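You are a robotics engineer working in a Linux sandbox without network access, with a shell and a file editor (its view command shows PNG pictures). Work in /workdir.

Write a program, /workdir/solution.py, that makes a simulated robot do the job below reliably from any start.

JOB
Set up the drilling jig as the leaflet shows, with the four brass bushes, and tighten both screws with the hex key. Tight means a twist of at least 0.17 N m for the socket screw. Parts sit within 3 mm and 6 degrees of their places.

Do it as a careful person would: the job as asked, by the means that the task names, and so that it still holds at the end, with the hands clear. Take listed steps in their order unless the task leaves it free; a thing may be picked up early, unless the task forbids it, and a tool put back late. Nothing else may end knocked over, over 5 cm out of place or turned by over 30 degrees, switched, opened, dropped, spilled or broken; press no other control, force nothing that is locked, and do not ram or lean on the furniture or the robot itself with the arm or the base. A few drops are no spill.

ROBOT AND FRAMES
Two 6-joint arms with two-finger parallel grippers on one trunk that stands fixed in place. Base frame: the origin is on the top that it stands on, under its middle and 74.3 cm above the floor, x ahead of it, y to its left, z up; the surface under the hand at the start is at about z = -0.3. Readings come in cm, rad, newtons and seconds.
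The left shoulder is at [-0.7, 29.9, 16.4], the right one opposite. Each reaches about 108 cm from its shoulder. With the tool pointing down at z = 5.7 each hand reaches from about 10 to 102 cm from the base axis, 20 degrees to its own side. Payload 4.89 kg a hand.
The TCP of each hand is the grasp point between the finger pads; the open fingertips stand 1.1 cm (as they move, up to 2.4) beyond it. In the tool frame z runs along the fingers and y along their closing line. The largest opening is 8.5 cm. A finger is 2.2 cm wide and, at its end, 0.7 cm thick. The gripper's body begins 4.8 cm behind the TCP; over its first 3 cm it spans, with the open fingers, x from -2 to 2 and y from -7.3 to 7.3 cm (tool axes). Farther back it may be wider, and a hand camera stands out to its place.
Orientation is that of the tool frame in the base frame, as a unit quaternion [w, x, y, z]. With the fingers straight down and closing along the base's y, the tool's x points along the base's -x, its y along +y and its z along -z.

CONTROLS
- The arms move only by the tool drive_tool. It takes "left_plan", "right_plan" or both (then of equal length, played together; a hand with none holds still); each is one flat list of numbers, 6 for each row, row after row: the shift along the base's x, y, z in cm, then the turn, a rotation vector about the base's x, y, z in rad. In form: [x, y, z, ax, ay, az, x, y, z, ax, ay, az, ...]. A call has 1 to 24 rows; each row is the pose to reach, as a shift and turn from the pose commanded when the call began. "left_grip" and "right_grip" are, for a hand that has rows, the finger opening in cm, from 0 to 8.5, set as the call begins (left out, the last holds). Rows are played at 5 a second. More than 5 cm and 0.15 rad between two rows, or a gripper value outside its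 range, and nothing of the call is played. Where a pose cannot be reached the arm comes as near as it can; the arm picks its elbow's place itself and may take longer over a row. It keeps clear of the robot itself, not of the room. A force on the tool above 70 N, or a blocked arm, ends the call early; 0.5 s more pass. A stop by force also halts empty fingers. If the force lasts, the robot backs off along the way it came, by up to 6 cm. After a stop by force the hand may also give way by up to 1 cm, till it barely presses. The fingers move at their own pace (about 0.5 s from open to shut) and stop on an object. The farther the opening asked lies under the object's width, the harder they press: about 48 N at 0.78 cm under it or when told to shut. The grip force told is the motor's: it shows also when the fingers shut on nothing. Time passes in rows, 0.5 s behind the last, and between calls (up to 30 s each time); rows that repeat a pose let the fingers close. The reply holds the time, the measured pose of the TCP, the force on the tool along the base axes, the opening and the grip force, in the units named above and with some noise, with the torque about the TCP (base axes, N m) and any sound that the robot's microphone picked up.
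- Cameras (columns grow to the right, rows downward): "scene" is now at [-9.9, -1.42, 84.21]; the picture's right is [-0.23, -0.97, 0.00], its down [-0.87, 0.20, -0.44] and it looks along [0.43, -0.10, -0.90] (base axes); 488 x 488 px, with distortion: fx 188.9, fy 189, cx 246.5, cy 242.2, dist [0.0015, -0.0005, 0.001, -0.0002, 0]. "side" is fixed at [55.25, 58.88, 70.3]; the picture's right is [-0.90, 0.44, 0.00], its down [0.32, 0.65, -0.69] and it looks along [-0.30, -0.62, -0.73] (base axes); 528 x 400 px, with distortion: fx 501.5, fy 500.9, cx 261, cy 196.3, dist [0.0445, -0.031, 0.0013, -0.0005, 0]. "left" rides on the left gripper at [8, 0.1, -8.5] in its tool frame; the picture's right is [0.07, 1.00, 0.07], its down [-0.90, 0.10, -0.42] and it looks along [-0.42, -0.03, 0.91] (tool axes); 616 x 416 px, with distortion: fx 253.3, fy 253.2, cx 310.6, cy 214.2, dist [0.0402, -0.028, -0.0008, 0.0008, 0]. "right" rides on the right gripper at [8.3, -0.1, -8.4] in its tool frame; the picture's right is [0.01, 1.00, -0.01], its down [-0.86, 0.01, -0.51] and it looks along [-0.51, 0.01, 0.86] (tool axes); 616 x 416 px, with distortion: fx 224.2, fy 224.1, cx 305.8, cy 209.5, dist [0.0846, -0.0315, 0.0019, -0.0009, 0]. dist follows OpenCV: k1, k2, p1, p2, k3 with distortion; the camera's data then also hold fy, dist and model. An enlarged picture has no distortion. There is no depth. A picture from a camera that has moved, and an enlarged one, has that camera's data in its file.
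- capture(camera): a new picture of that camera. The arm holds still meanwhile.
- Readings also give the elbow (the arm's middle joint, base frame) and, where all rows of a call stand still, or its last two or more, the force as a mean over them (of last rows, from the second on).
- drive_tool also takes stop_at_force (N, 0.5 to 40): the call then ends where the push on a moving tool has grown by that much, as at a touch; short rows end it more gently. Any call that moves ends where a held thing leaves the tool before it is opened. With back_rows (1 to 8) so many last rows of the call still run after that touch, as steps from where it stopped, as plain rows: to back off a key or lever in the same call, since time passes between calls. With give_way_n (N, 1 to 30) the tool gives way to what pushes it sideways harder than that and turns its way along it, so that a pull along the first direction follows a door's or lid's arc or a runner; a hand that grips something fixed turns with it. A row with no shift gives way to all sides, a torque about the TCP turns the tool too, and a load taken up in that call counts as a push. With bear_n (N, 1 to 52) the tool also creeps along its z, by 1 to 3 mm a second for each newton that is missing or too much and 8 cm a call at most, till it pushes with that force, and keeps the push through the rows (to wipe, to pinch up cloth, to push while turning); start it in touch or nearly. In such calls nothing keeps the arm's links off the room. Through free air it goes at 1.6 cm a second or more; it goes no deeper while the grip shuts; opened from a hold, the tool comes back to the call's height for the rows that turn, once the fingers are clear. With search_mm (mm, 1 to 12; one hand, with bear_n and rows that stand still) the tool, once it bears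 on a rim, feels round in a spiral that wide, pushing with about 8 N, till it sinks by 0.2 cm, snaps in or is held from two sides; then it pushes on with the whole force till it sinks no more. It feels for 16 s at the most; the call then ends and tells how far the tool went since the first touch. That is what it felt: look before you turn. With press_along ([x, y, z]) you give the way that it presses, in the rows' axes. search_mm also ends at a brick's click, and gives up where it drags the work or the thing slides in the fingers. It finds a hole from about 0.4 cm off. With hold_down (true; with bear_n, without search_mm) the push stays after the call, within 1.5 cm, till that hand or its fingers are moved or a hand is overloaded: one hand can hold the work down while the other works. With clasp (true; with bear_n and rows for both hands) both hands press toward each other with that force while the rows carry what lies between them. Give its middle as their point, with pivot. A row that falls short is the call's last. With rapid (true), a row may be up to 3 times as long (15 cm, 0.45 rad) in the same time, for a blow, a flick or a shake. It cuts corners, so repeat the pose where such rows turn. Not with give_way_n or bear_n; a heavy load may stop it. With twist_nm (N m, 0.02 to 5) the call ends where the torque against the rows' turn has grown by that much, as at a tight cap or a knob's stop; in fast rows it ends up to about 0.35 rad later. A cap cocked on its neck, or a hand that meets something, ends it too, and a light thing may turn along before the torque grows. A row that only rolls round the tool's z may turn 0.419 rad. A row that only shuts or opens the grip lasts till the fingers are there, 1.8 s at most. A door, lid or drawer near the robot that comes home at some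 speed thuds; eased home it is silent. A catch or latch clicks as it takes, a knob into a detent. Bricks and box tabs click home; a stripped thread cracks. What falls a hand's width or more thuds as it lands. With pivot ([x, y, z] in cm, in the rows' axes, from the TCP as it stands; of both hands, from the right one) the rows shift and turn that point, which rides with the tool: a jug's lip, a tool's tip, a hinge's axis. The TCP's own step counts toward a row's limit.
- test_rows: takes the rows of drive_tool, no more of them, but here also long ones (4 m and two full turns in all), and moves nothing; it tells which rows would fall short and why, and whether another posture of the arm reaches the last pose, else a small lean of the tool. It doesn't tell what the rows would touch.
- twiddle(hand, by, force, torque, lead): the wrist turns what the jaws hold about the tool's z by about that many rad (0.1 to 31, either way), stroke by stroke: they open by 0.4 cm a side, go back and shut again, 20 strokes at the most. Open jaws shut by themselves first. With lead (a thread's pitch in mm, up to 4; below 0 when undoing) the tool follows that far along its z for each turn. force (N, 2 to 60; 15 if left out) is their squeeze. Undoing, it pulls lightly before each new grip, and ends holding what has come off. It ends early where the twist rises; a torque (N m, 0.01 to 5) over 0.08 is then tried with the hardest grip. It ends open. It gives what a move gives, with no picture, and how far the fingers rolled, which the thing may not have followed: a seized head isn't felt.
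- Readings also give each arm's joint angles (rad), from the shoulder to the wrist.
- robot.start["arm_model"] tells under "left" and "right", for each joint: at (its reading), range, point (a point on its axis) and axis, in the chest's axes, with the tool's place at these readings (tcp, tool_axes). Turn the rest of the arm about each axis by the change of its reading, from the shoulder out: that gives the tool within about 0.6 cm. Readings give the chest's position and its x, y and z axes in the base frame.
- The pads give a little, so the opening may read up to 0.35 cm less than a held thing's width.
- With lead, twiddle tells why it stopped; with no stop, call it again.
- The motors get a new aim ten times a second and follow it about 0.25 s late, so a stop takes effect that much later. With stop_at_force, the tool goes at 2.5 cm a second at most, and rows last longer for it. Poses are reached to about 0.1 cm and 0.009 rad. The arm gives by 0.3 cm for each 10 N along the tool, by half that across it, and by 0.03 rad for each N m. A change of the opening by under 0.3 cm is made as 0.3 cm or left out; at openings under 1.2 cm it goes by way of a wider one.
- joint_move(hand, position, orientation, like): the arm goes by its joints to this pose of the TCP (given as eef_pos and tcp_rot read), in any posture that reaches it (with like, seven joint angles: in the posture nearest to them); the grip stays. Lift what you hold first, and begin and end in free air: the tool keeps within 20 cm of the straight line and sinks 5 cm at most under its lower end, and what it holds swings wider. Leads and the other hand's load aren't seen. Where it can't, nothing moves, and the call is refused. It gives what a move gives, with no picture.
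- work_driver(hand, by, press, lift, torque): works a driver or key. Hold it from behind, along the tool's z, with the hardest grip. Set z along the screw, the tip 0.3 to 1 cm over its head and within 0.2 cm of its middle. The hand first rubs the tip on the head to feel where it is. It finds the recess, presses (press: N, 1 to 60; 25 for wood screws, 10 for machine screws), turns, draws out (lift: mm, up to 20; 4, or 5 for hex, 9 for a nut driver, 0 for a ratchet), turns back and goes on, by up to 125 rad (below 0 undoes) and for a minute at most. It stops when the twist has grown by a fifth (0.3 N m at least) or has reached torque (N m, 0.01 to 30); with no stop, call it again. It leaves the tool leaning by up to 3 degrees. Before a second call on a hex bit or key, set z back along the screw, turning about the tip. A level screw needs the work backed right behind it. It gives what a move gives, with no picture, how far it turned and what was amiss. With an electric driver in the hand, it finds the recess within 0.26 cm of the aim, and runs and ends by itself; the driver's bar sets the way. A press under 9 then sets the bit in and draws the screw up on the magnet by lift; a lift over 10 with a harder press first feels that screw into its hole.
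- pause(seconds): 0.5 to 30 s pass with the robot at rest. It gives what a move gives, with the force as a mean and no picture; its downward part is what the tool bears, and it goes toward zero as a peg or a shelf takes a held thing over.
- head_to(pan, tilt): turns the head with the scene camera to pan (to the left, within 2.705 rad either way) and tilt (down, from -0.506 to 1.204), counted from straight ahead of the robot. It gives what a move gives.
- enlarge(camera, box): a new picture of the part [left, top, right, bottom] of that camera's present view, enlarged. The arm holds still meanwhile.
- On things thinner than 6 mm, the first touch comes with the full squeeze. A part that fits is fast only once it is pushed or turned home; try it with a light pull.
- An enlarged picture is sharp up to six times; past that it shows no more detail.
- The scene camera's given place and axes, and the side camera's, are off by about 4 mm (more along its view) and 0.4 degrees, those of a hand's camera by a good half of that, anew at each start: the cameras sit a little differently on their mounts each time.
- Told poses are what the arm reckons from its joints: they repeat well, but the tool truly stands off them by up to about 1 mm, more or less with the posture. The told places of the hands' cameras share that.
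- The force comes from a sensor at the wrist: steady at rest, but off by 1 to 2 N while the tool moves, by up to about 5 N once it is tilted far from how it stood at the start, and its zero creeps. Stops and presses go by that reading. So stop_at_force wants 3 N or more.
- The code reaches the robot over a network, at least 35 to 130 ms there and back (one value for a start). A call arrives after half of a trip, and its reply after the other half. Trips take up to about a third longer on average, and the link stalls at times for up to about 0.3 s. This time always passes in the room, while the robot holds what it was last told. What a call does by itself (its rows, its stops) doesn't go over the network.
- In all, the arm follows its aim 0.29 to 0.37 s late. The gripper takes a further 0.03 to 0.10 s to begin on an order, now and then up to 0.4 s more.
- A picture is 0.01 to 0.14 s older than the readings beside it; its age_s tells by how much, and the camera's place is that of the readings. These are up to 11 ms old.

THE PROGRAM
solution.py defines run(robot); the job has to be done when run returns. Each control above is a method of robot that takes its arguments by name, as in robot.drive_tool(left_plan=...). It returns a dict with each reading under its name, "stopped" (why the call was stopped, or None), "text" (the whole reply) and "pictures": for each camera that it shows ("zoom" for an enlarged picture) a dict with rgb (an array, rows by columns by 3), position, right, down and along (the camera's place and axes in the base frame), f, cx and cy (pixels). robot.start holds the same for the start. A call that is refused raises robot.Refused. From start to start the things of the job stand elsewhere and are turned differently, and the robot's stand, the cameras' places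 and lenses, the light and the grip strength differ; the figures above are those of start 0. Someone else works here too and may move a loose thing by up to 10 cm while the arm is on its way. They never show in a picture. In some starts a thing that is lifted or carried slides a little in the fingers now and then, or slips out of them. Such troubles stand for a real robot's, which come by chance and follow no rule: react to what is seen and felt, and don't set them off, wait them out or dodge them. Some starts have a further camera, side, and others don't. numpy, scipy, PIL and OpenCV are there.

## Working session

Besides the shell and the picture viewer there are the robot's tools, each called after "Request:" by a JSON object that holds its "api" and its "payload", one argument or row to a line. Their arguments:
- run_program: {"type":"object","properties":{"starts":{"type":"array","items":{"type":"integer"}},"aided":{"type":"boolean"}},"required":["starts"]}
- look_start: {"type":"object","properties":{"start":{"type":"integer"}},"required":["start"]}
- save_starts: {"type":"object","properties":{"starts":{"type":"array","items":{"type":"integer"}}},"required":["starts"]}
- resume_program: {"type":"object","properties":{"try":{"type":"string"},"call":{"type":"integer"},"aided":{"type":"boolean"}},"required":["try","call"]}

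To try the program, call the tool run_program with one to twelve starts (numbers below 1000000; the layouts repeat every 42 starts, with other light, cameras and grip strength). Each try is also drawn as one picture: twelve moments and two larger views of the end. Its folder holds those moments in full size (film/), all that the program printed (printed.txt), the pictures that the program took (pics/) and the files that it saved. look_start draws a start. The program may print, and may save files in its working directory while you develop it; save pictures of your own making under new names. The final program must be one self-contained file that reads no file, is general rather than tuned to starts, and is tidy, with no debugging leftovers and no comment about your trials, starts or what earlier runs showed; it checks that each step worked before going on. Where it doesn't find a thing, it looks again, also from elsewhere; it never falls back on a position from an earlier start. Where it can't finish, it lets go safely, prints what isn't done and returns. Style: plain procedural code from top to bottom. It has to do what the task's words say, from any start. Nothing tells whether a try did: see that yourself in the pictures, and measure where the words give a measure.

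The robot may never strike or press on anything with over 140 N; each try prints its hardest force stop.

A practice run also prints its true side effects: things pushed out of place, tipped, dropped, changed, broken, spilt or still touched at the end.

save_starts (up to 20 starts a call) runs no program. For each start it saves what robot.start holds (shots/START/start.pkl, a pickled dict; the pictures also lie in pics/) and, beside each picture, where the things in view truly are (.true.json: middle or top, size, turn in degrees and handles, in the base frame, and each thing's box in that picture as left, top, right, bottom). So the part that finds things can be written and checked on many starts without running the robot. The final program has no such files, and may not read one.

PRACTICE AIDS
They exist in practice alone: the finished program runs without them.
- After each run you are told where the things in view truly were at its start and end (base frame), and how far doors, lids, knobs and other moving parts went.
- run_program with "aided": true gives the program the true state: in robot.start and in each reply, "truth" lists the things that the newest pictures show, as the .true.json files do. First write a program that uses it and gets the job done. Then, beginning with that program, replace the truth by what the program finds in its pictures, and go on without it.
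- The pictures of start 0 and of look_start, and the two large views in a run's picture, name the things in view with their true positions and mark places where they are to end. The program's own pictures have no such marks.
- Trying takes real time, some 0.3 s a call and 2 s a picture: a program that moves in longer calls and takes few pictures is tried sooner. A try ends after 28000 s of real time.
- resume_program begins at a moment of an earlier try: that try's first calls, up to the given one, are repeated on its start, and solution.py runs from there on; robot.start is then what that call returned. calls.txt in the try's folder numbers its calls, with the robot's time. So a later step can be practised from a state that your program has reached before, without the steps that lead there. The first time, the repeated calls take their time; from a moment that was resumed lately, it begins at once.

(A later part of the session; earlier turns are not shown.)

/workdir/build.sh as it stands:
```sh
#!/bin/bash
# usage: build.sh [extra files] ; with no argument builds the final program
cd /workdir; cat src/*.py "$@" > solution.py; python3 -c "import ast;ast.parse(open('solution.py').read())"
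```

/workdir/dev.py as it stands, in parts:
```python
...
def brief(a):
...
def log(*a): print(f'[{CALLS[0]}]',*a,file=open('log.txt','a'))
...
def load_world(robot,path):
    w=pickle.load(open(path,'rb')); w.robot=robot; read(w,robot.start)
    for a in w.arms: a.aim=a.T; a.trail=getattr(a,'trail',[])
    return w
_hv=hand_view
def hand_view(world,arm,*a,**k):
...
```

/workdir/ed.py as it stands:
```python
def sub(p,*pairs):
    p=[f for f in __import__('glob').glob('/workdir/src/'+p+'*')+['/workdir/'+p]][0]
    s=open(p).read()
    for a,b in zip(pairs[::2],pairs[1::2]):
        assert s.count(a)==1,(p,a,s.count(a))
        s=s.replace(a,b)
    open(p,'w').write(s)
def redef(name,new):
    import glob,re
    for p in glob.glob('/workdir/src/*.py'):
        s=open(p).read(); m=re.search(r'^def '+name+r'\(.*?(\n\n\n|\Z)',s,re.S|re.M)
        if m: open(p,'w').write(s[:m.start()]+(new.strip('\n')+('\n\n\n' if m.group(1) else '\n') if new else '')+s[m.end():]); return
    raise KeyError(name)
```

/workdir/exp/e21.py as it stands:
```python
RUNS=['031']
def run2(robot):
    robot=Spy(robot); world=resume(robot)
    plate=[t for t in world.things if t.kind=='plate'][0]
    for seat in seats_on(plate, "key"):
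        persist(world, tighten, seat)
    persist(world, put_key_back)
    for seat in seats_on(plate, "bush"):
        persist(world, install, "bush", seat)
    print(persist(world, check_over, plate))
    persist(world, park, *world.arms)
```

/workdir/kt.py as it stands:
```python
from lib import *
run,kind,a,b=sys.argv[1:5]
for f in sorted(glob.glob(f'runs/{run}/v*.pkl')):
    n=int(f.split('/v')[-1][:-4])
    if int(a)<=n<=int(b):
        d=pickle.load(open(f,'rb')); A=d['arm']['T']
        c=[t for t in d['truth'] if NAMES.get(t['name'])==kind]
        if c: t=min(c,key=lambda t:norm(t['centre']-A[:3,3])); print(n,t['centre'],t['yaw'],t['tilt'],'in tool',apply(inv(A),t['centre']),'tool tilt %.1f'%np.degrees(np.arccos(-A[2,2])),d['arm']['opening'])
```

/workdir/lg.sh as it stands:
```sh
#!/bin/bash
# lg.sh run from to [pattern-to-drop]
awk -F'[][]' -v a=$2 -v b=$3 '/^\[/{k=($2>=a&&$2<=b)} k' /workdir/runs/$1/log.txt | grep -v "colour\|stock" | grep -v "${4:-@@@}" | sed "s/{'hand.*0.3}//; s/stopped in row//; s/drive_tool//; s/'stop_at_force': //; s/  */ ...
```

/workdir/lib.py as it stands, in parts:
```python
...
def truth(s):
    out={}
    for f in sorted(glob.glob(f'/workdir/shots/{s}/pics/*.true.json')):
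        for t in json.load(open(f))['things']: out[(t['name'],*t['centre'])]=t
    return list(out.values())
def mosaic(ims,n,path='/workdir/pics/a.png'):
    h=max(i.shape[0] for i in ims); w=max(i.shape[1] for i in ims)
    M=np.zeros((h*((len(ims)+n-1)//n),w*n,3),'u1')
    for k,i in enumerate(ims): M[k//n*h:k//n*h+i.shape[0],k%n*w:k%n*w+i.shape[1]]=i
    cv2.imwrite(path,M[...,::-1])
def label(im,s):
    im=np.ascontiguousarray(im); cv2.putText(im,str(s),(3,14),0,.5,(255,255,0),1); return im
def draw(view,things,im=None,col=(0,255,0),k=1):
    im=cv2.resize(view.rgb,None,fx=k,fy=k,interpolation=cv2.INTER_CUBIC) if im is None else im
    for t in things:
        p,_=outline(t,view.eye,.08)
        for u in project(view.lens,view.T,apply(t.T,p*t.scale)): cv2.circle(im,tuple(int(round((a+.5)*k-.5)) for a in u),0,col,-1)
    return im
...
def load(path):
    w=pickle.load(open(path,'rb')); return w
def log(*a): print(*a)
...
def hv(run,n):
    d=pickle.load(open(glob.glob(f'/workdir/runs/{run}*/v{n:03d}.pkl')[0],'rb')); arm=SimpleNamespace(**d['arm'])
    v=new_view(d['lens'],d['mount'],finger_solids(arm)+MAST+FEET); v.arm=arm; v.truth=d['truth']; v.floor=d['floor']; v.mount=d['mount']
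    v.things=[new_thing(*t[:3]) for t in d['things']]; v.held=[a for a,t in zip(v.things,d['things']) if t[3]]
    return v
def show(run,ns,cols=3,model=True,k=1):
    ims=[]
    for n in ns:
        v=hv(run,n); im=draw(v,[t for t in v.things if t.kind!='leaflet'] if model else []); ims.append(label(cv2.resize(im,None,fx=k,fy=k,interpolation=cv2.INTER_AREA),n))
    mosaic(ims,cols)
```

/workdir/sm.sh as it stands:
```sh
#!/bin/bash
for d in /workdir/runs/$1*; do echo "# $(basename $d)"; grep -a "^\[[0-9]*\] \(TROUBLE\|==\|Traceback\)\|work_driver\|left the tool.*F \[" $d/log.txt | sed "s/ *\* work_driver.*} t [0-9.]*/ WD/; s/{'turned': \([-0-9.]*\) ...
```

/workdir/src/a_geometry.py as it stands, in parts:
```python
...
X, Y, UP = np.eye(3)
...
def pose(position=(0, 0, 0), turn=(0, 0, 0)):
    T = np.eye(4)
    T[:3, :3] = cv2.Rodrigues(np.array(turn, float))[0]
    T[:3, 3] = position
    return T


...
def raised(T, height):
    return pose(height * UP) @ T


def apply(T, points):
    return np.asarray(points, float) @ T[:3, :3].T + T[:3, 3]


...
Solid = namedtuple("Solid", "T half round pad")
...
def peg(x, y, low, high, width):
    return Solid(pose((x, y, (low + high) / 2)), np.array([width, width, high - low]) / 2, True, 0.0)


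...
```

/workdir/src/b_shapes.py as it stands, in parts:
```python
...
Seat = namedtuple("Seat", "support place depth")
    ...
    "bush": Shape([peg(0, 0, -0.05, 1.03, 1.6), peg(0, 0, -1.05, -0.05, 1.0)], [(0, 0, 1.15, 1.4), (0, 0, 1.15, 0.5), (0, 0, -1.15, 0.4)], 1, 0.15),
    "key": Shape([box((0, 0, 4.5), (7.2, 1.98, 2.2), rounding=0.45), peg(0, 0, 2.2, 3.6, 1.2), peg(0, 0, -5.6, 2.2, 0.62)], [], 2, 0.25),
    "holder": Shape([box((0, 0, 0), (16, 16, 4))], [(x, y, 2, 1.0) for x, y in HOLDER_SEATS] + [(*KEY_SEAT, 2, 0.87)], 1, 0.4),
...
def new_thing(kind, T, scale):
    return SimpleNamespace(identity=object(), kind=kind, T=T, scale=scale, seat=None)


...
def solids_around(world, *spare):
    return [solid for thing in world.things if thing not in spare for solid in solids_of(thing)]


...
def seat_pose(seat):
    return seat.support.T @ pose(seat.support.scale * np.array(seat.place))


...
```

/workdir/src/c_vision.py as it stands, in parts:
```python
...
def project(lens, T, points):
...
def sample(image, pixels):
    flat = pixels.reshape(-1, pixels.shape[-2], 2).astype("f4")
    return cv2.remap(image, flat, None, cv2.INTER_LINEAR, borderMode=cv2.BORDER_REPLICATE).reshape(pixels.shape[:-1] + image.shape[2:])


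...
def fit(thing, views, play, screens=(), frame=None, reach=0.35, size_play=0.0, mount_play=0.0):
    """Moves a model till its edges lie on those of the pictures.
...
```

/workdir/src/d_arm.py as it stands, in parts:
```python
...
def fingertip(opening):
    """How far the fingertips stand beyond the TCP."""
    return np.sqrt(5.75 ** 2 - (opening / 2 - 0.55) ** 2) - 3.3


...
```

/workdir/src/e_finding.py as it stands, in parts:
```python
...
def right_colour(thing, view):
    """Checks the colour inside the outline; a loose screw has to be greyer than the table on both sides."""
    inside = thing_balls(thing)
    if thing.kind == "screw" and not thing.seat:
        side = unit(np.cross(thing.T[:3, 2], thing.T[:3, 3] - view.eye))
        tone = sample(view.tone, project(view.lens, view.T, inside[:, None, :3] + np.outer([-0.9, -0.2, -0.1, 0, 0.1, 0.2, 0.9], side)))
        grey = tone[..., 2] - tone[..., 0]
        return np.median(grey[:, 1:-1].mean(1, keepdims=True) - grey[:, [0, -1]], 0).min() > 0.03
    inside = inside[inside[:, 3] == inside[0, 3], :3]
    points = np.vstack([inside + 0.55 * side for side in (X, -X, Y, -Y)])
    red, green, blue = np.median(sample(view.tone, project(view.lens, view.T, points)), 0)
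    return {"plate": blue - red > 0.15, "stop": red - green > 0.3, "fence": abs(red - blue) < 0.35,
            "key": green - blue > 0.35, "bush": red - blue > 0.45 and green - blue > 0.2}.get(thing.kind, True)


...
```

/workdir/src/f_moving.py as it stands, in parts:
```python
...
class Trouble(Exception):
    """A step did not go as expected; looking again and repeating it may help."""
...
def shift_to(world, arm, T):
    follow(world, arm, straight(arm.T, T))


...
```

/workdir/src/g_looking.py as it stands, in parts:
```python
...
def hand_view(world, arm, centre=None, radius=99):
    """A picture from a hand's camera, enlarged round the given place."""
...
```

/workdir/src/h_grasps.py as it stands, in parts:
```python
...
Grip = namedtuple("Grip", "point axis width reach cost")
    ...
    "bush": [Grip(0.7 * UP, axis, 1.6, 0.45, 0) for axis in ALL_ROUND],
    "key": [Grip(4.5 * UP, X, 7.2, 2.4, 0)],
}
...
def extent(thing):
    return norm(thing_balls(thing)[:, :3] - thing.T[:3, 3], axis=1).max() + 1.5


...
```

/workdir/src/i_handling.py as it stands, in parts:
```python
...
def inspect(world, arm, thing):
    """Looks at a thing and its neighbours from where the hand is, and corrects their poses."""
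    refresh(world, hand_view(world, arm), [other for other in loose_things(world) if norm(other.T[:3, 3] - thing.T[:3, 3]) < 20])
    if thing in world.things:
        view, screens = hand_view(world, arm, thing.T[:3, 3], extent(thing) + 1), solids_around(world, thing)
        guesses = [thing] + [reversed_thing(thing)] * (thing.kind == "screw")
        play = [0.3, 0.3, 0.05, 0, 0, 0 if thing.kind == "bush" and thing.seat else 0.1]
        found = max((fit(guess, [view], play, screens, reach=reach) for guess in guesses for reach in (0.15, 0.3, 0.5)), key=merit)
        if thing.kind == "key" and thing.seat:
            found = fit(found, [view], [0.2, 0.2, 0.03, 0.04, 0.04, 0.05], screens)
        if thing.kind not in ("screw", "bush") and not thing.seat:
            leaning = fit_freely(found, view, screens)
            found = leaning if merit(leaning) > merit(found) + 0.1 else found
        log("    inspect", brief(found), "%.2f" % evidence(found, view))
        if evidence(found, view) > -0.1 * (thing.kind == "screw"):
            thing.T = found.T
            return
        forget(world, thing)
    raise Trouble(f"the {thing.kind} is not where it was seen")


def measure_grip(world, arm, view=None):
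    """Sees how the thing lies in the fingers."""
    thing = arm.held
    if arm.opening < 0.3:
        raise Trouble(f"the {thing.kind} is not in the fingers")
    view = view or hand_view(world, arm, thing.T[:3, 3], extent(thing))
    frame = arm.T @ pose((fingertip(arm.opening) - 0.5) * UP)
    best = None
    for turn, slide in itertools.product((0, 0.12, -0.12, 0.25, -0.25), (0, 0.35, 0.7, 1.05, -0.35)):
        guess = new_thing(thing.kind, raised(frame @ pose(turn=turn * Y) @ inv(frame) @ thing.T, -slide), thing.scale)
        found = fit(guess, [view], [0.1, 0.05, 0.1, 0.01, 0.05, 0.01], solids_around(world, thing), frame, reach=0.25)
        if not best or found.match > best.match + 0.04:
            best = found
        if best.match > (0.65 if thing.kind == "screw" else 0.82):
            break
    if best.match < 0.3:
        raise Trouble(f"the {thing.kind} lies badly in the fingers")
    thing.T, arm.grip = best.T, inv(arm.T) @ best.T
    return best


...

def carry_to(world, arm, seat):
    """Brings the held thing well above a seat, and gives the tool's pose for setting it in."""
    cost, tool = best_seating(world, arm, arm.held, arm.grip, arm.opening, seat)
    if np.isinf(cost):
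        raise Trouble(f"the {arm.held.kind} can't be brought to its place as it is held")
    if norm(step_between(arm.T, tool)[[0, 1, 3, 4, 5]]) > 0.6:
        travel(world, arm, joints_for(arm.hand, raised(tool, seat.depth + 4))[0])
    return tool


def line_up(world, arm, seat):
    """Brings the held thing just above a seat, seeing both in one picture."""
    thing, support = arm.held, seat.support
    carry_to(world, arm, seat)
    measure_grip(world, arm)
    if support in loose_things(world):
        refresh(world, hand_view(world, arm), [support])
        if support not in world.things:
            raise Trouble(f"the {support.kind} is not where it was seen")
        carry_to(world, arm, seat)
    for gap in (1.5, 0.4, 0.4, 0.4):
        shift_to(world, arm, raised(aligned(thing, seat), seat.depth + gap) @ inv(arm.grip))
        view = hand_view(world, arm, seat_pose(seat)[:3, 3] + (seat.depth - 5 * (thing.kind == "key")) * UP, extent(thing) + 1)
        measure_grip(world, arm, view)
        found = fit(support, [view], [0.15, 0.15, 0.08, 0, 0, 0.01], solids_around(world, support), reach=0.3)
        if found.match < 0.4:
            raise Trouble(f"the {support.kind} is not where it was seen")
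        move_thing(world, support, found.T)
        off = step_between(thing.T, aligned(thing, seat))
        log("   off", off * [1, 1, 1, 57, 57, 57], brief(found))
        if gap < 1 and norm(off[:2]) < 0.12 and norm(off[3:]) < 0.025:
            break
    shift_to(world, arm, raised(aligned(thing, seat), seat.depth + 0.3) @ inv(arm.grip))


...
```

```bash
cd /workdir && python3 - <<'E'
from ed import *
redef('measure_grip','''
def swung_to_tip(key, view):
    """The key's pose, swung about its handle till the model ends where the dark shaft does in the picture."""
    hinge = key.T @ pose(4.5 * key.scale * UP)
    swings = np.arange(-0.3, 0.3, 0.002) * np.sign((view.eye - hinge[:3, 3]) @ hinge[:3, 1])
    poses = [hinge @ pose(turn=swing * X) @ inv(hinge) @ key.T for swing in swings]
    across = key.scale * np.array([(x, 0.3 * np.sign(swings[-1]), -5.6) for x in (-0.55, 0, 0.55)])
    light = sample(view.tone, project(view.lens, view.T, [apply(T, across) for T in poses])).mean(2)
    darker = np.minimum(light[:, 0], light[:, 2]) - light[:, 1]
    rise = np.roll(light[:, 1], -4) - np.roll(light[:, 1], 4)
    end = np.argmax(np.cumsum(np.clip(darker - 0.12, -0.1, 0.1)) + 3 * rise)
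    return poses[end] if 20 < end < 290 and rise[end] > 0.08 else key.T


def measure_grip(world, arm, view=None):
    """Sees how the thing lies in the fingers."""
    thing, is_key = arm.held, arm.held.kind == "key"
    if arm.opening < 0.3:
        raise Trouble(f"the {thing.kind} is not in the fingers")
    view = view or hand_view(world, arm, thing.T[:3, 3], extent(thing))
    frame = arm.T @ pose((fingertip(arm.opening) - 0.5) * UP)
    play = [0, 0.02, 0.2, 0.005, 0, 0] if is_key else [0.1, 0.05, 0.1, 0.01, 0.05, 0.01]
    best = None
    for turn, slide in itertools.product([0] if is_key else (0, 0.12, -0.12, 0.25, -0.25), (0, 0.35, 0.7, 1.05, -0.35)):
        guess = new_thing(thing.kind, raised(frame @ pose(turn=turn * Y) @ inv(frame) @ thing.T, -slide), thing.scale)
        found = fit(guess, [view], play, solids_around(world, thing), frame, reach=0.25)
        if not best or found.match > best.match + 0.04:
            best = found
        if best.match > (0.65 if thing.kind == "screw" else 0.82):
            break
    if best.match < 0.3:
        raise Trouble(f"the {thing.kind} lies badly in the fingers")
    thing.T = best.T = swung_to_tip(best, view) if is_key else best.T
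    arm.grip = inv(arm.T) @ thing.T
    return best
''')
E
cat > t.py <<'E'
from lib import *
run='034_start4'; grip=None; ims=[]
for f in sorted(glob.glob(f'runs/{run}/v*.pkl')):
    n=int(f.split('/v')[-1][:-4])
    if n>520: break
    v=hv(run,n)
    if not v.held: grip=None; continue
    arm=v.arm; k=v.held[0]
    if grip is None:
        g=inv(arm.T)@k.T; grip=pose((0.08,0,3.7)); grip[:3,:3]=np.round(g[:3,:3])
    arm.held=k; k.T=arm.T@grip
    w=SimpleNamespace(things=v.things)
    b=measure_grip(w,arm,v); grip=arm.grip
    t=[t for t in v.truth if 'key' in t['name']][0]
    print(n,'%.2f'%b.match,grip[:3,3]-apply(inv(arm.T),t['centre']),apply(grip,-5.6*k.scale*UP))
    c=project(v.lens,v.T,apply(k.T,-5.6*k.scale*UP)).astype(int); im=draw(v,[k],k=3); ims.append(label(im[max(3*c[1]-75,0):3*c[1]+75,3*c[0]-60:3*c[0]+60],n))
mosaic(ims[:50],10)
E
python3 t.py | awk 'NR%2==1' | head -30
```

```text
268 0.74 [-0.02 -0.   -0.04] [ 0.08 -0.08  8.96]
274 0.81 [-0.01 -0.04 -0.03] [ 0.04 -0.12  8.97]
280 0.77 [ 0.1  -0.01 -0.02] [ 0.29 -0.13  8.91]
288 0.75 [-0.01 -0.04  0.  ] [ 0.08 -0.05  9.59]
294 0.68 [ 0.03 -0.02 -0.06] [0.12 0.04 9.57]
300 0.73 [ 0.05  0.02 -0.12] [ 0.05  0.07 10.17]
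306 0.71 [ 0.06  0.02 -0.04] [ 0.05  0.06 10.19]
312 0.68 [ 0.12  0.08 -0.03] [ 0.31  0.07 10.17]
320 0.86 [0.24 0.01 0.01] [ 0.41  0.06 10.84]
326 0.69 [-0.01  0.02  0.01] [-0.07  0.04 10.85]
332 0.62 [ 0.17  0.06 -0.05] [ 0.24  0.05 10.84]
340 0.87 [-0.01 -0.04  0.01] [ 0.01  0.03 10.9 ]
346 0.69 [-0.02  0.04  0.06] [-0.1   0.02 10.89]
352 0.63 [0.01 0.06 0.06] [-0.06  0.05 10.92]
362 0.79 [ 0.34 -0.01  0.01] [ 0.77  0.02 10.86]
368 0.65 [-0.1   0.02  0.06] [-0.12  0.06 10.91]
374 0.65 [-0.05 -0.    0.03] [-0.12  0.06 10.94]
383 0.82 [ 0.01 -0.01 -0.  ] [-0.    0.04 10.9 ]
389 0.62 [-0.06  0.05  0.09] [-0.1   0.02 10.91]
395 0.63 [-0.02  0.06  0.07] [-0.08  0.05 10.96]
409 0.85 [ 0.03 -0.02  0.03] [-0.04  0.02 10.92]
415 0.66 [-0.07  0.04  0.02] [-0.1   0.04 10.91]
431 0.67 [-0.04 -0.01  0.06] [-0.17  0.03 10.89]
437 0.59 [-0.08  0.06  0.07] [-0.11  0.05 10.98]
443 0.65 [-0.08 -0.03  0.1 ] [-0.11  0.06 10.94]
468 0.68 [ 0.61  0.03 -0.11] [ 1.43 -0.    8.88]
474 0.64 [-0.05  0.04 -0.07] [ 0.12 -0.01  8.97]
480 0.58 [ 0.07 -0.   -0.11] [ 0.21 -0.02  9.  ]
486 0.88 [ 0.02 -0.05 -0.03] [ 0.21 -0.    9.01]
492 0.76 [ 0.09  0.01 -0.09] [ 0.46 -0.01  9.02]
```

View /workdir/pics/a.png

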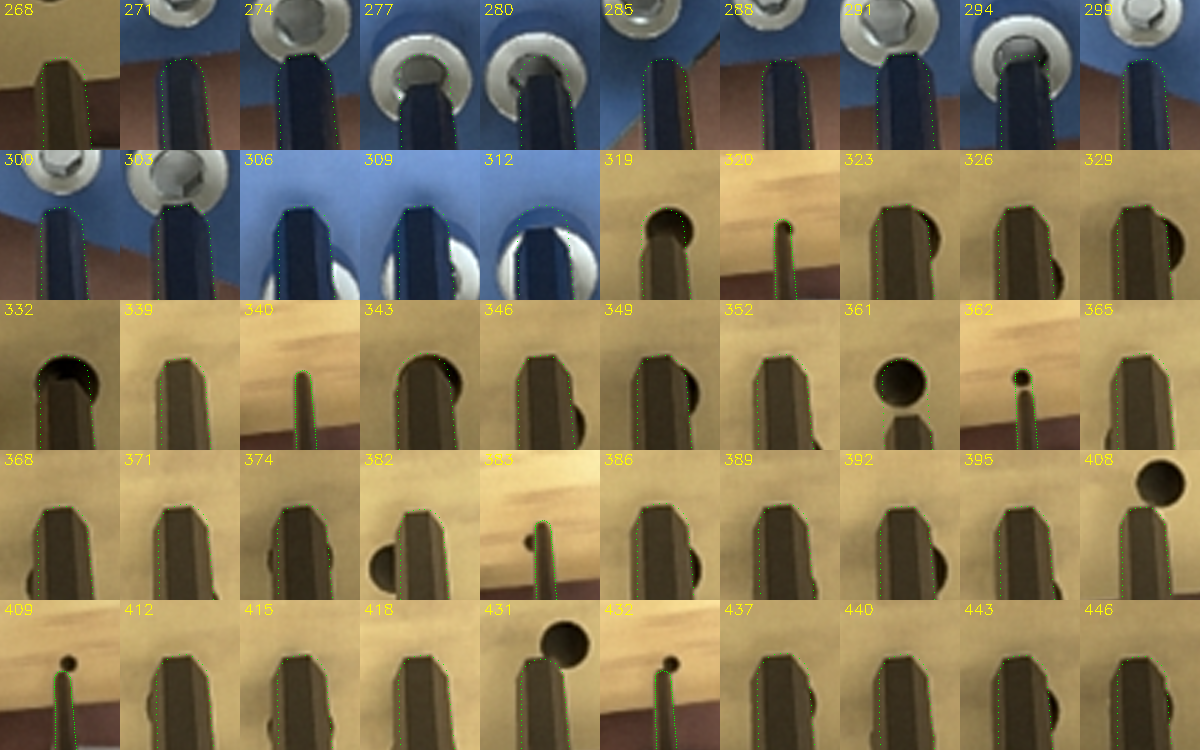

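```bash
cd /workdir && python3 - <<'E'
from ed import *
sub('b_','peg(0, 0, -5.6, 2.2, 0.62)','peg(0, 0, -5.6, 2.2, 0.69)')
redef('swung_to_tip','''
def sight_key(world, arm):
    """Swings the held key's model about its handle till it ends where the dark shaft does, seen against three backgrounds."""
    scale, camera_side = arm.held.scale, np.sign(arm.grip[0, 1])
    hinge = pose(4.5 * scale * UP)
    grips = [arm.grip @ hinge @ pose(turn=camera_side * swing * X) @ inv(hinge) for swing in np.linspace(-0.2, 0.2, 201)]
    tips = np.array([apply(grip, [scale * np.array([x, 0.3 * camera_side, -5.6]) for x in (-0.55, 0, 0.55)]) for grip in grips])
    ends, start = [], arm.T
    for aside in (1.3, -1.3, 0):
        shift_to(world, arm, start @ pose(aside * Y))
        view = hand_view(world, arm, apply(arm.T, tips[100, 1]), 3)
        left, shaft, right = sample(view.tone, project(view.lens, view.T, apply(arm.T, tips))).mean(2).T
        rise = np.roll(shaft, -3) - np.roll(shaft, 3)
        end = np.argmax(np.cumsum(np.clip(np.minimum(left, right) - shaft - 0.1, -0.1, 0.1)) + 3 * rise)
        ends.append(end if 20 < end < 195 and rise[end] > 0.06 else 100)
    log("   sight", ends)
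    arm.grip = grips[sorted(ends)[1]]
    arm.held.T = arm.T @ arm.grip
''')
sub('i_','''    thing.T = best.T = swung_to_tip(best, view) if is_key else best.T
    arm.grip = inv(arm.T) @ thing.T
''','''    thing.T, arm.grip = best.T, inv(arm.T) @ best.T
''','''            found = fit(found, [view], [0.2, 0.2, 0.03, 0.04, 0.04, 0.05], screens)
''','''            found.T[:3, 3] = seat_pose(thing.seat)[:3, 3]
            found = fit(found, [view], [0.03, 0.03, 0.03, 0.04, 0.04, 0.05], screens, found.T @ pose(-3.8 * UP), reach=0.6)
''','''        carry_to(world, arm, seat)
    for gap in''','''        carry_to(world, arm, seat)
    if thing.kind == "key":
        sight_key(world, arm)
    for gap in''','''        view = hand_view(world, arm, seat_pose(seat)[:3, 3] + (seat.depth - 5 * (thing.kind == "key")) * UP, extent(thing) + 1)
''','''        view = hand_view(world, arm, seat_pose(seat)[:3, 3] + seat.depth * UP, extent(thing) + 1)
''')
sub('h_','Grip(4.5 * UP, X, 7.2, 2.4, 0)','Grip(4.5 * UP, X, 7.2, 2.8, 0)')
E
./build.sh dev.py exp/e21.py
```

```text
(no output)
```

Request:
{"api": "resume_program", "payload": {
  "try": "031_start4",
  "call": 255,
  "aided": true
}}

```text
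start 4: the program ran to its end; ended at 1011 s after 325 calls; force stops 0; side effects: none; picture: runs/035_start4/film.png
truly, at the start (base frame, cm): jig fence middle [22.1, 45.3, 0.6], turned -97.0 degrees; side stop middle [30.5, 44.0, 0.6], turned 140.0 degrees; bush plate middle [36.1, 21.7, 0.5], turned 152.0 degrees; brass bush middle [20.8, -21.0, 3.7], turned 18.0 degrees; brass bush middle [20.6, -24.7, 3.7], turned -100.0 degrees; brass bush middle [20.4, -28.5, 3.7], turned -178.0 degrees; brass bush middle [20.1, -32.3, 3.7], turned 180.0 degrees; socket screw middle [12.5, -20.0, 0.4], turned -179.0 degrees; socket screw middle [28.7, -14.8, 0.4], turned -67.0 degrees; leaflet middle [48.9, -7.6, 12.3], turned -101.0 degrees; hex key middle [31.5, -24.5, 5.5], turned -93.0 degrees; black bush middle [25.5, -21.3, 3.7], turned -93.0 degrees; black bush middle [25.3, -25.0, 3.7], turned -93.0 degrees; bush holder middle [25.6, -26.9, 1.8], turned -93.0 degrees
truly, at the end (base frame, cm): jig fence middle [29.7, -1.0, 2.2], turned -93.0 degrees; side stop middle [23.0, 6.8, 2.3], turned -93.0 degrees; bush plate middle [28.6, -1.0, 3.5], turned -93.0 degrees; brass bush middle [27.2, 1.9, 4.1], turned 93.0 degrees; brass bush middle [26.8, -3.7, 4.1], turned 173.0 degrees; brass bush middle [27.3, 4.5, 4.1], turned -2.0 degrees; brass bush middle [26.7, -6.2, 4.1], turned -104.0 degrees; socket screw middle [29.6, -3.1, 2.8], turned 167.0 degrees; socket screw middle [29.8, 1.0, 2.8], turned -1.0 degrees
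False
```

```bash
cd /workdir && ./sm.sh 035; W=180 ./lg.sh 035_start4 255 700 "off \|measure_grip\|grasp\|pick\|put \|install" | head -70; python3 kt.py 035_start4 key 255 300 | cut -c1-100
```

```text
# 035_start4
255: tighten;287: WD 1.239;314: WD 6.65;341: WD TIGHT 0.262;349: tighten;372: WD NOREC 0.0;393: WD TIGHT 12.793;402: put_key_back;428: bush;455: bush;460: ! the bush is not where it was seen;470: ! the bush is not where it was seen;506: bush;535: bush;564: check_over;576: park;

[255] resume (np.float64(0.039681187850685945), '/workdir/runs/031_start4/w255.pkl')
[255] == tighten
[260] inspect <key [ 31.48 -24.47 5.51] yaw -94.1 tilt 0.2 m0.95 s0.79> 0.50
[278] sight [np.int64(98), np.int64(99), np.int64(98)]
[286] tip [-0.03 -0.05 8.59] [0.2 0.4]
[287] * work_driver t 492.6 {'turned': 1.239} [29.75, 0.95, 13.78] F [-0.4, -0.4, -0.5] M [0.07, -0.07, -0.01] 6.75
[289] depth 0.5179763570048941 False
[305] sight [np.int64(100), np.int64(101), np.int64(101)]
[313] tip [-0.01 -0.01 8.52] [0.09 0.21]
[314] * work_driver t 574.8 {'turned': 6.65} [29.82, 1.05, 13.84] F [0.4, -0.6, 0.0] M [0.12, 0.05, 0.01] 6.75
[316] depth 0.4089749569762109 False
[332] sight [np.int64(101), np.int64(102), np.int64(104)]
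[340] tip [0.03 0.01 8.8 ] [-0.14 0.09]
[341] * work_driver t 620.2 the twist has grown {'turned': 0.262} [29.81, 0.95, 13.11] F [0.1, -0.4, 0.7] M [0.04, -0.05, -0.01] 6.75
[346] twist 0.37 -0.01 4
[349] depth -0.34731644265137973 True
[349] tighten seat(plate,[29.87 1.05 9.93]) -> None
[349] == tighten
[363] sight [np.int64(102), np.int64(102), np.int64(101)]
[371] tip [ 0.06 -0.03 8.82] [-0.37 0.08]
[372] * work_driver t 704.4 the bit has found no recess {'turned': 0.0} [29.44, -3.22, 14.03] F [-1.5, 1.0, 8.0] M [0.08, 0.02, 0.01] 6.75
[374] depth 0.3680387142764623 False
[384] sight [np.int64(102), np.int64(101), np.int64(100)]
[392] tip [ 0.08 -0.02 9. ] [-0.48 0.13]
[393] * work_driver t 776.0 the twist has grown {'turned': 12.793} [29.47, -3.18, 13.34] F [1.1, -0.6, 1.3] M [0.12, -0.02, -0.34] 6.75
[399] twist 0.42 0.01 5
[402] depth -0.2832662437761648 True
[402] tighten seat(plate,[29.64 -3.09 9.92]) -> None
[402] == put_key_back
[415] sight [np.int64(104), np.int64(100), np.int64(182)]
[424] * {6} t 807.3 22 (left hand): touch {} [31.49, -24.54, 9.28] F [-0.7, 0.3, 1.3] M [-0.03, -0.07, 0.0] 6.75
[424] gap -0.031281085038136425
[424] gap end -0.031281085038136425
[428] confirm <key [ 31.69 -24.38 5.61] yaw -93.5 tilt 0.0 m0.73 s0.78> [0.22 0.11 0.12 0. 0. 0. ]
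[433] inspect <bush [ 20.87 -21.04 3.66] yaw -93.6 tilt 0.0 m0.88 s0.94> 0.33
[451] * {6} t 839.2 10 (left hand): touch {} [27.23, 1.97, 6.7] F [-0.6, 0.0, 0.5] M [-0.04, -0.1, 0.03] 1.48
[451] gap 0.042777120146884506
[451] gap end 0.042777120146884506
[455] confirm <bush [27.24 1.96 4.05] yaw -93.5 tilt 0.0 m0.81 s0.93> [0.01 0.01 0.03 0. 0. 0. ]
[460] inspect <bush [ 20.59 -24.71 3.66] yaw -93.7 tilt 0.0 m1.00 s0.81> -0.55
[460] forget <bush [ 20.62 -24.76 3.66] yaw -93.7 tilt 0.0 m0.79 s0.71> -> None
[460] TROUBLE the bush is not where it was seen
[461] free_hand -> None
[464] find bush [ 12.31 -19.87 0.39] [26 26] -> <bush [ 20.6 -24.83 3.67] yaw -93.7 tilt 0.0 m0.83 s0.95>
[465] find bush [ 20.6 -24.83 3.67] [3 3] -> <bush [ 20.62 -24.8 3.67] yaw -93.7 tilt 0.0 m0.85 s0.94>
[465] search_by_hand bush 5 -> <bush [ 20.62 -24.8 3.67] yaw -93.7 tilt 0.0 m0.85 s0.94>
[470] inspect <bush [ 20.57 -24.71 3.66] yaw -93.7 tilt 0.0 m0.97 s0.93> -0.58
[470] forget <bush [ 20.59 -24.75 3.66] yaw -93.7 tilt 0.0 m0.85 s0.94> -> None
[470] TROUBLE the bush is not where it was seen
[471] free_hand -> None
[476] find bush [ 7.9 -18.95 0.39] [26 26] -> <bush [ 20.62 -24.82 3.67] yaw -93.7 tilt 0.0 m0.88 s0.97>
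[477] find bush [ 20.62 -24.82 3.67] [3 3] -> <bush [ 20.58 -24.84 3.66] yaw -93.7 tilt 0.0 m0.90 s0.97>
[477] search_by_hand bush 5 -> <bush [ 20.58 -24.84 3.66] yaw -93.7 tilt 0.0 m0.90 s0.97>
[484] inspect <bush [ 20.6 -24.7 3.66] yaw -93.8 tilt 0.0 m0.95 s0.81> 0.40
[502] * {6} t 915.2 9 (left hand): touch {} [26.95, -3.69, 6.71] F [-0.3, -0.3, 2.1] M [0.05, -0.06, 0.01] 1.48
[502] gap 0.03816524481503958
[502] gap end 0.03816524481503958
[506] confirm <bush [26.9 -3.66 4.05] yaw -93.3 tilt 0.0 m0.81 s0.94> [-0. -0. 0.04 0. 0. 0. ]
[511] inspect <bush [ 20.4 -28.6 3.67] yaw -93.8 tilt 0.0 m0.85 s0.78> 0.30
[531] * {6} t 953.1 9 (left hand): touch {} [27.23, 4.21, 6.92] F [0.0, 0.4, 1.1] M [-0.07, -0.04, 0.02] 1.48
[531] gap 0.036628171079622796
[531] gap end 0.036628171079622796
[535] confirm <bush [27.29 4.52 4.06] yaw -93.5 tilt 0.0 m0.88 s0.90> [-0.01 0.01 0.02 0. 0. 0. ]
[542] inspect <bush [ 20.11 -32.33 3.67] yaw -93.7 tilt 0.0 m0.91 s0.82> 0.36
[560] * {6} t 990.7 10 (left hand): touch {} [26.8, -6.21, 6.77] F [-0.3, 0.0, 0.8] M [0.0, -0.02, 0.03] 1.48
[560] gap 0.005678762180138186
[560] gap end 0.005678762180138186
[564] confirm <bush [26.78 -6.21 4.06] yaw -93.6 tilt 0.0 m0.84 s0.93> [0.05 0. 0.01 0. 0. 0. ]
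[564] == check_over
[566] look_at <bush [27.24 1.96 4.05] yaw -93.5 tilt 0.0 m0.88 s0.70> 16 -> left
259 [31.5, -24.5, 5.5] -93.0 0 in tool [-0.01 -0.02 10.8 ] tool tilt 0.0 8.25
260 [31.5, -24.5, 5.5] -93.0 0 in tool [-0.01 -0.02 10.8 ] tool tilt 0.0 8.25
266 [31.4, -24.5, 13.1] -94.0 0 in tool [ 0.04 -0.01  3.31] tool tilt 0.0 6.75
269 [29.8, 1.1, 14.6] -93.0 0 in tool [0.02 0.   3.36] tool tilt 0.3 6.75
272 [29.9, 2.4, 14.6] -93.0 0 in tool [0.01 0.02 3.33] tool tilt 0.3 6.75
275 [29.8, -0.2, 14.7] -93.0 0 in tool [-0.01  0.02  3.3 ] tool tilt 0.3 6.75
278 [29.8, 1.1, 14.7] -93.0 0 in tool [ 0.01 -0.    3.24] tool tilt 0.3 6.75
281 [29.8, 1.1, 12.1] -93.0 0 in tool [0.06 0.02 3.35] tool tilt 0.3 6.75
284 [29.8, 1.1, 11.0] -93.0 0 in tool [0.04 0.01 3.27] tool tilt 0.3 6.75
289 [29.8, 0.9, 13.0] 86.0 1 in tool [0.1  0.01 3.29] tool tilt 0.6 6.75
296 [29.8, 1.1, 14.6] -93.0 0 in tool [0.08 0.03 3.29] tool tilt 0.4 6.75
299 [29.9, 2.4, 14.6] -93.0 0 in tool [0.07 0.03 3.28] tool tilt 0.4 6.75
```

```bash
cd /workdir && W=150 ./lg.sh 035_start4 564 600 look_at; python3 - <<'E'
from lib import *
ns=[int(f.split('/v')[-1][:-4]) for f in sorted(glob.glob('runs/035_start4/v*.pkl'))]
show('035_start4',[460,470,484]+[n for n in ns if n>565],4,False,0.5)
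E
```

```text
[564] confirm <bush [26.78 -6.21 4.06] yaw -93.6 tilt 0.0 m0.84 s0.93> [0.05 0. 0.01 0. 0. 0. ]
[564] put left seat(plate,[26.72 -6.21 4.06]) -> None
[564] install bush seat(plate,[26.72 -6.21 4.06]) -> <bush [26.78 -6.21 4.06] yaw -93.6 tilt 0.0 m0.76 s0.83>
[564] == check_over
[567] confirm <bush [27.25 1.9 4.08] yaw -93.6 tilt 0.0 m0.78 s1.00> [0.02 0.03 0.03 0. 0. 0. ]
[570] confirm <bush [26.93 -3.7 4.09] yaw -93.6 tilt 0.0 m0.86 s0.98> [ 0.04 -0.02 0.03 0. 0. 0. ]
[573] confirm <bush [27.31 4.44 4.06] yaw -93.6 tilt 0.0 m0.90 s1.00> [-0.08 0.03 0.01 0. 0. 0. ]
[576] confirm <bush [26.77 -6.21 4.06] yaw -93.6 tilt 0.0 m0.79 s0.94> [0.05 0.01 0.01 0. 0. 0. ]
[576] == park
```

View /workdir/pics/a.png

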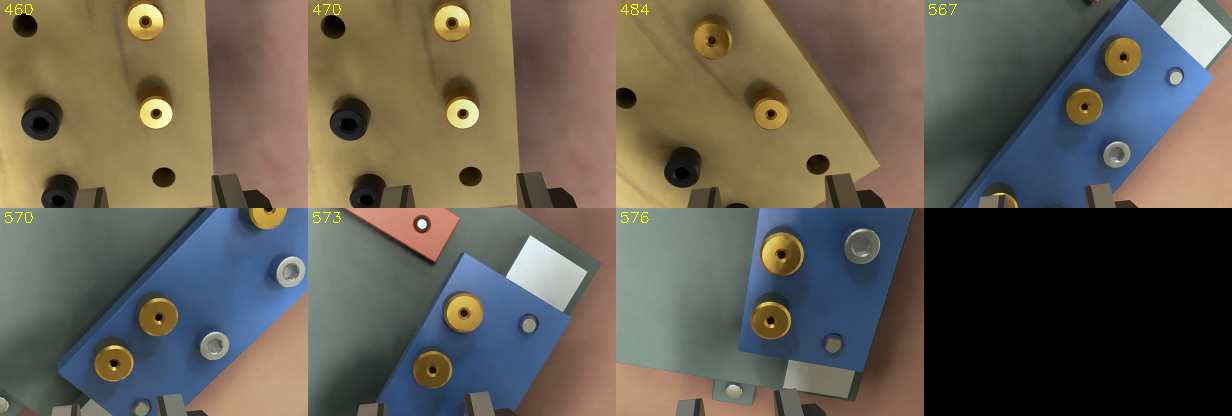

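```bash
cd /workdir && python3 - <<'E'
from ed import *
sub('e_','"bush": red - blue > 0.45 and green - blue > 0.2}','"bush": glares or (red - blue > 0.45 and green - blue > 0.2)}',
'''    return {"plate": blue''','''    glares = red > np.log(280)
    return {"plate": blue''')
sub('dev.py','''    for a in w.arms: a.aim=a.T; a.trail''','''    for t in w.things: t.seat=t.seat and Seat(**vars(t.seat))
    w.room=[Solid(**vars(s)) for s in w.room]
    for a in w.arms: a.aim=a.T; a.trail''')
sub('lib.py',"w=pickle.load(open(path,'rb')); return w","""w=pickle.load(open(path,'rb'))
    for t in w.things: t.seat=t.seat and Seat(**vars(t.seat))
    w.room=[Solid(**vars(s)) for s in w.room]
    return w""")
from lib import *
w=load('runs/031_start2/w255.pkl')
for t in w.things: print(brief(t))
for s in w.room: print(s.T[:3,3],s.half)
E
cat ds.py; ls runs/031_start2/film | tr '\n' ' '; ls runs | tr '\n' ' '
```

```text
<leaflet [59.2  22.77 -0.4 ] yaw -87.4 tilt 0.0 m0.98 s0.62>
<leaflet [ 59.45 -44.29  -0.39] yaw -89.2 tilt 0.0 m0.88 s1.00>
<jig [ 30.11 -47.79   0.53] yaw -88.1 tilt 0.0 m0.68 s1.00>
<holder [ 18.66 -71.89   1.84] yaw -94.1 tilt 0.0 m0.78 s0.94>
<key [ 25.23 -69.17   6.07] yaw -94.1 tilt 0.0>
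<plate [ 33.35 -47.7    3.77] yaw -88.4 tilt 0.0 m0.62 s1.00>
<fence [ 34.65 -47.65   2.4 ] yaw -88.1 tilt 0.0 m0.78 s1.00>
<stop [ 26.35 -39.46   2.31] yaw -88.1 tilt 0.0 m0.92 s1.00>
<screw [ 34.57 -45.34   3.47] yaw -88.4 tilt 0.0 m0.55 s1.00>
<bush [ 12.99 -69.32   4.02] yaw -94.1 tilt 0.0 m0.62 s0.63>
<bush [ 12.66 -73.56   4.03] yaw -94.1 tilt 0.0 m0.86 s0.86>
<bush [ 12.35 -77.81   4.03] yaw -94.1 tilt 0.0 m0.89 s0.86>
<bush [ 18.25 -69.69   4.03] yaw -94.1 tilt 0.0 m0.91 s0.19>
[  32.64 -159.21   -0.35] [ 50 300 300]
[122.55 -44.75  -0.35] [ 50 300 300]
[32.65 28.26  0.  ] [17.93 13.92 12.  ]
from lib import *
def mk(t,scale):
    k=NAMES.get(t['name'])
    return k and k not in('screw','leaflet') and new_thing(k,pose(t['centre'],np.radians(t['yaw'])*UP),scale)
def overviews():
    seen=set()
    for f in sorted(glob.glob('runs/*/w*.pkl'),key=lambda f:(-int(f[5:8]),len(f),f)):
        s=int(f.split('/')[1].split('start')[1])
        if s in seen: continue
        try: w=load(f); o=w.overview; o.lens
        except Exception as e: continue
        seen.add(s); v=new_view(o.lens,screens=[Solid(**vars(x)) if not isinstance(x,Solid) else x for x in o.screens]); v.n=f.split('/')[1]
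        v.things=[t for t in w.things if t.kind!='screw']; v.floor=w.floor; v.scale=w.scale; v.centre=w.middle; v.half=(32,64)
        v.screws=[t for t in truth(s%42) if t['name']=='socket screw']; yield v
def handviews(pat,every=1):
    for f in sorted(glob.glob(f'runs/{pat}/v*.pkl'))[::every]:
        v=hv(f.split('/')[1],int(f.split('/v')[-1][:-4]))
        if v.held or v.T[2,2]>-.5: continue
        v.n=f[5:-4]; v.scale=v.things[-1].scale; v.things=[t for t in v.things if t.kind!='screw' or t.T[2,2]>.9]
        d=(v.floor-v.eye[2])/v.T[2,2]; v.centre=v.eye+d*v.T[:3,2]; v.half=(min(26,d*330/v.lens['f']),)*2; v.px=d/v.lens['f']
        v.screws=[t for t in v.truth if t['name']=='socket screw' and t['tilt']>60]; yield v
00_0s.png 01_22s.png 02_51s.png 03_71s.png 04_95s.png 05_117s.png 06_156s.png 07_182s.png 08_233s.png 09_276s.png 10_347s.png 11_398s.png 002_start1 005_start6 006_start6 007_start2 008_start2 009_start0 009_start1 009_start2 009_start22 009_start27 009_start28 009_start3 009_start33 009_start35 009_start37 009_start4 009_start5 010_start0 011_start0 012_start2 013_start2 014_start0 014_start22 015_start0 016_start0 017_start0 018_start0 019_start0 020_start0 021_start0 021_start1 021_start22 021_start3 022_start0 023_start0 023_start1 023_start3 024_start0 024_start1 024_start3 025_start1 026_start1 027_start1 028_start1 029_start1 030_start1 030_start2 030_start3 030_start4 031_start1 031_start2 031_start3 031_start4 032_start1 033_start3 034_start4 035_start4 
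```

```bash
cd /workdir && cat > t.py <<'E'
from lib import *
w=load('runs/031_start2/w255.pkl')
o=w.overview; c=project(o.lens,o.T,np.array([21.7,-40,0.])).astype(int)
im=o.rgb[max(c[1]-220,0):c[1]+180,c[0]-300:c[0]+300]
im2=cv2.imread('runs/031_start2/film/11_398s.png')[...,::-1]
mosaic([im,cv2.resize(im2,None,fx=400/im2.shape[0],fy=400/im2.shape[0])],2)
print([t for t in truth(2) if 'screw' in t['name']])
w=load('runs/031_start2/w20.pkl')
for t in w.things: print(brief(t))
E
python3 t.py; W=170 ./lg.sh 031_start2 179 266 "off \|measure_grip\|gap"; ls -R runs/031_start2/film | wc -l
```

```text
[{'name': 'socket screw', 'centre': [21.7, -40.0, 0.2], 'size': [1.4, 1.4, 4.5], 'yaw': -147.0, 'tilt': 84, 'foot_top_z': [-0.9, 1.3], 'box': [231, 232, 248, 242]}, {'name': 'socket screw', 'centre': [44.8, -56.8, 0.2], 'size': [1.4, 1.4, 4.5], 'yaw': 109.0, 'tilt': 84, 'foot_top_z': [-0.7, 1.1], 'box': [114, 254, 133, 264]}]
<leaflet [59.2  22.77 -0.4 ] yaw -87.4 tilt 0.0 m0.98 s0.62>
<leaflet [ 59.45 -44.29  -0.39] yaw -89.2 tilt 0.0 m0.88 s1.00>
<jig [ 30.37 -48.48   0.55] yaw -87.7 tilt 0.0 m0.68 s1.00>
<holder [ 18.9  -72.61   1.74] yaw -94.2 tilt 0.0 m0.78 s0.94>
<key [ 25.56 -69.87   6.03] yaw -94.2 tilt 0.0>
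<plate [19.98 -8.37  0.23] yaw 15.7 tilt 0.0 m0.62 s1.00>
<fence [ 34.44 -19.01   0.35] yaw 83.7 tilt 0.0 m0.78 s1.00>
<stop [ 18.43 -29.71   0.46] yaw 30.3 tilt 0.0 m0.92 s1.00>
<screw [ 45.01 -57.7    0.14] yaw -77.1 tilt 84.2 m0.55 s1.00>
[179] confirm <plate [ 33.35 -47.69 3.6 ] yaw -88.4 tilt 0.0 m0.99 s0.89> [ 0.04 -0.01 -0. 0. 0. -0.01]
[179] put left seat(jig,[ 33.31 -47.68 3.61]) -> None
[179] install plate seat(jig,[ 33.31 -47.68 3.61]) -> <plate [ 33.35 -47.69 3.6 ] yaw -88.4 tilt 0.0 m0.62 s1.00>
[179] == install screw
[181] look_at <screw [ 45.01 -57.7 0.22] yaw -77.1 tilt 84.2 m0.55 s1.00> -> left
[183] inspect <screw [ 45.07 -57.62 0.22] yaw -71.4 tilt 84.2 m0.38 s1.00> 0.29
[183] halfway_seat <screw [ 45.07 -57.62 0.22] yaw -71.4 tilt 84.2 m0.55 s1.00> [seat(plate,[ 34.55 -45.33 4.66])] 4.98 -> seat(table,[19. -9.79 0.22])
[183] grasp <screw [ 45.07 -57.62 0.22] yaw -71.4 tilt 84.2 m0.55 s1.00> plan(right 1.71 1.94 zin[1. 0. 0.05])
[194] inspect <screw [ 45.08 -57.51 0.22] yaw -72.5 tilt 84.2 m0.38 s1.00> 0.24
[198] * {4} t 277.9 4 (right hand): touch {} [45.53, -58.92, 2.16] F [0.4, -0.5, 1.2] M [0.09, 0.06, 0.01] 2.85
[198] deeper -0.2943322028038451
[201] pick <screw [ 45.04 -57.54 4.42] yaw 107.8 tilt 91.3 m0.55 s1.00> [seat(table,[19. -9.79 0.82])] -> right
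[206] * {5} t 297.4 21 (right hand): touch {} [20.24, -9.72, 2.29] F [0.8, 0.2, 1.4] M [0.02, 0.1, 0.05] 1.41
[209] put right seat(table,[19. -9.79 0.22]) -> None
[209] grasp <screw [18.98 -9.75 0.37] yaw -0.2 tilt 84.0 m0.55 s1.00> plan(right 1.70 2.30 zin[ 0.54 -0. -0.84])
[216] inspect <screw [18.75 -9.72 0.37] yaw 179.1 tilt 84.0 m0.41 s1.00> 0.55
[216] grasp <screw [18.75 -9.72 0.37] yaw 179.1 tilt 84.0 m0.55 s1.00> plan(right 1.70 3.83 zin[ 0.85 0. -0.53])
[223] inspect <screw [18.12 -9.79 0.36] yaw -0.8 tilt 84.0 m0.57 s1.00> 0.69
[223] grasp <screw [18.12 -9.79 0.36] yaw -0.8 tilt 84.0 m0.55 s1.00> plan(right 1.70 2.31 zin[ 0.54 -0. -0.84])
[230] inspect <screw [18.37 -9.89 0.36] yaw -2.6 tilt 84.0 m0.50 s1.00> 0.66
[234] deeper -0.3059432472761192
[237] pick <screw [18.22 -9.85 4.29] yaw -2.5 tilt 83.7 m0.55 s1.00> [seat(plate,[ 34.55 -45.33 4.66])] -> right
[255] confirm <screw [ 34.57 -45.34 3.47] yaw -88.4 tilt 0.0 m0.62 s0.58> [ 0.01 -0. 0.02 0. 0. 0. ]
[255] put right seat(plate,[ 34.55 -45.34 3.45]) -> None
[255] install screw seat(plate,[ 34.55 -45.34 3.45]) -> <screw [ 34.57 -45.34 3.47] yaw -88.4 tilt 0.0 m0.55 s1.00>
[255] == install screw
[260] find screw [ 5.85 -77.74 0.18] [26 26] -> None
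[263] find screw [ 7.1 -56.55 0.18] [26 26] -> <screw [ 12.08 -74.37 0.22] yaw 179.5 tilt 84.2 m0.82 s0.33>
[264] find screw [ 12.08 -74.37 0.22] [3 3] -> <screw [ 12.13 -74.52 0.22] yaw -1.1 tilt 84.2 m1.00 s0.07>
[264] search_by_hand screw 14 -> <screw [ 12.13 -74.52 0.22] yaw -1.1 tilt 84.2 m1.00 s0.07>
[264] look_at <screw [ 12.13 -74.52 0.22] yaw -1.1 tilt 84.2 m1.00 s0.07> TROUBLE no hand can look at the screw
[264] install screw seat(plate,[ 34.69 -49.99 3.45]) TROUBLE no hand can look at the screw
[264] TROUBLE no hand can look at the screw
[265] free_hand -> None
[265] look_at <screw [ 12.13 -74.52 0.22] yaw -1.1 tilt 84.2 m1.00 s0.07> TROUBLE no hand can look at the screw
[265] install screw seat(plate,[ 34.69 -49.99 3.45]) TROUBLE no hand can look at the screw
[265] TROUBLE no hand can look at the screw
[266] free_hand -> None
[266] look_at <screw [ 12.13 -74.52 0.22] yaw -1.1 tilt 84.2 m1.00 s0.07> TROUBLE no hand can look at the screw
[266] install screw seat(plate,[ 34.69 -49.99 3.45]) TROUBLE no hand can look at the screw
[266] TROUBLE no hand can look at the screw
13
```

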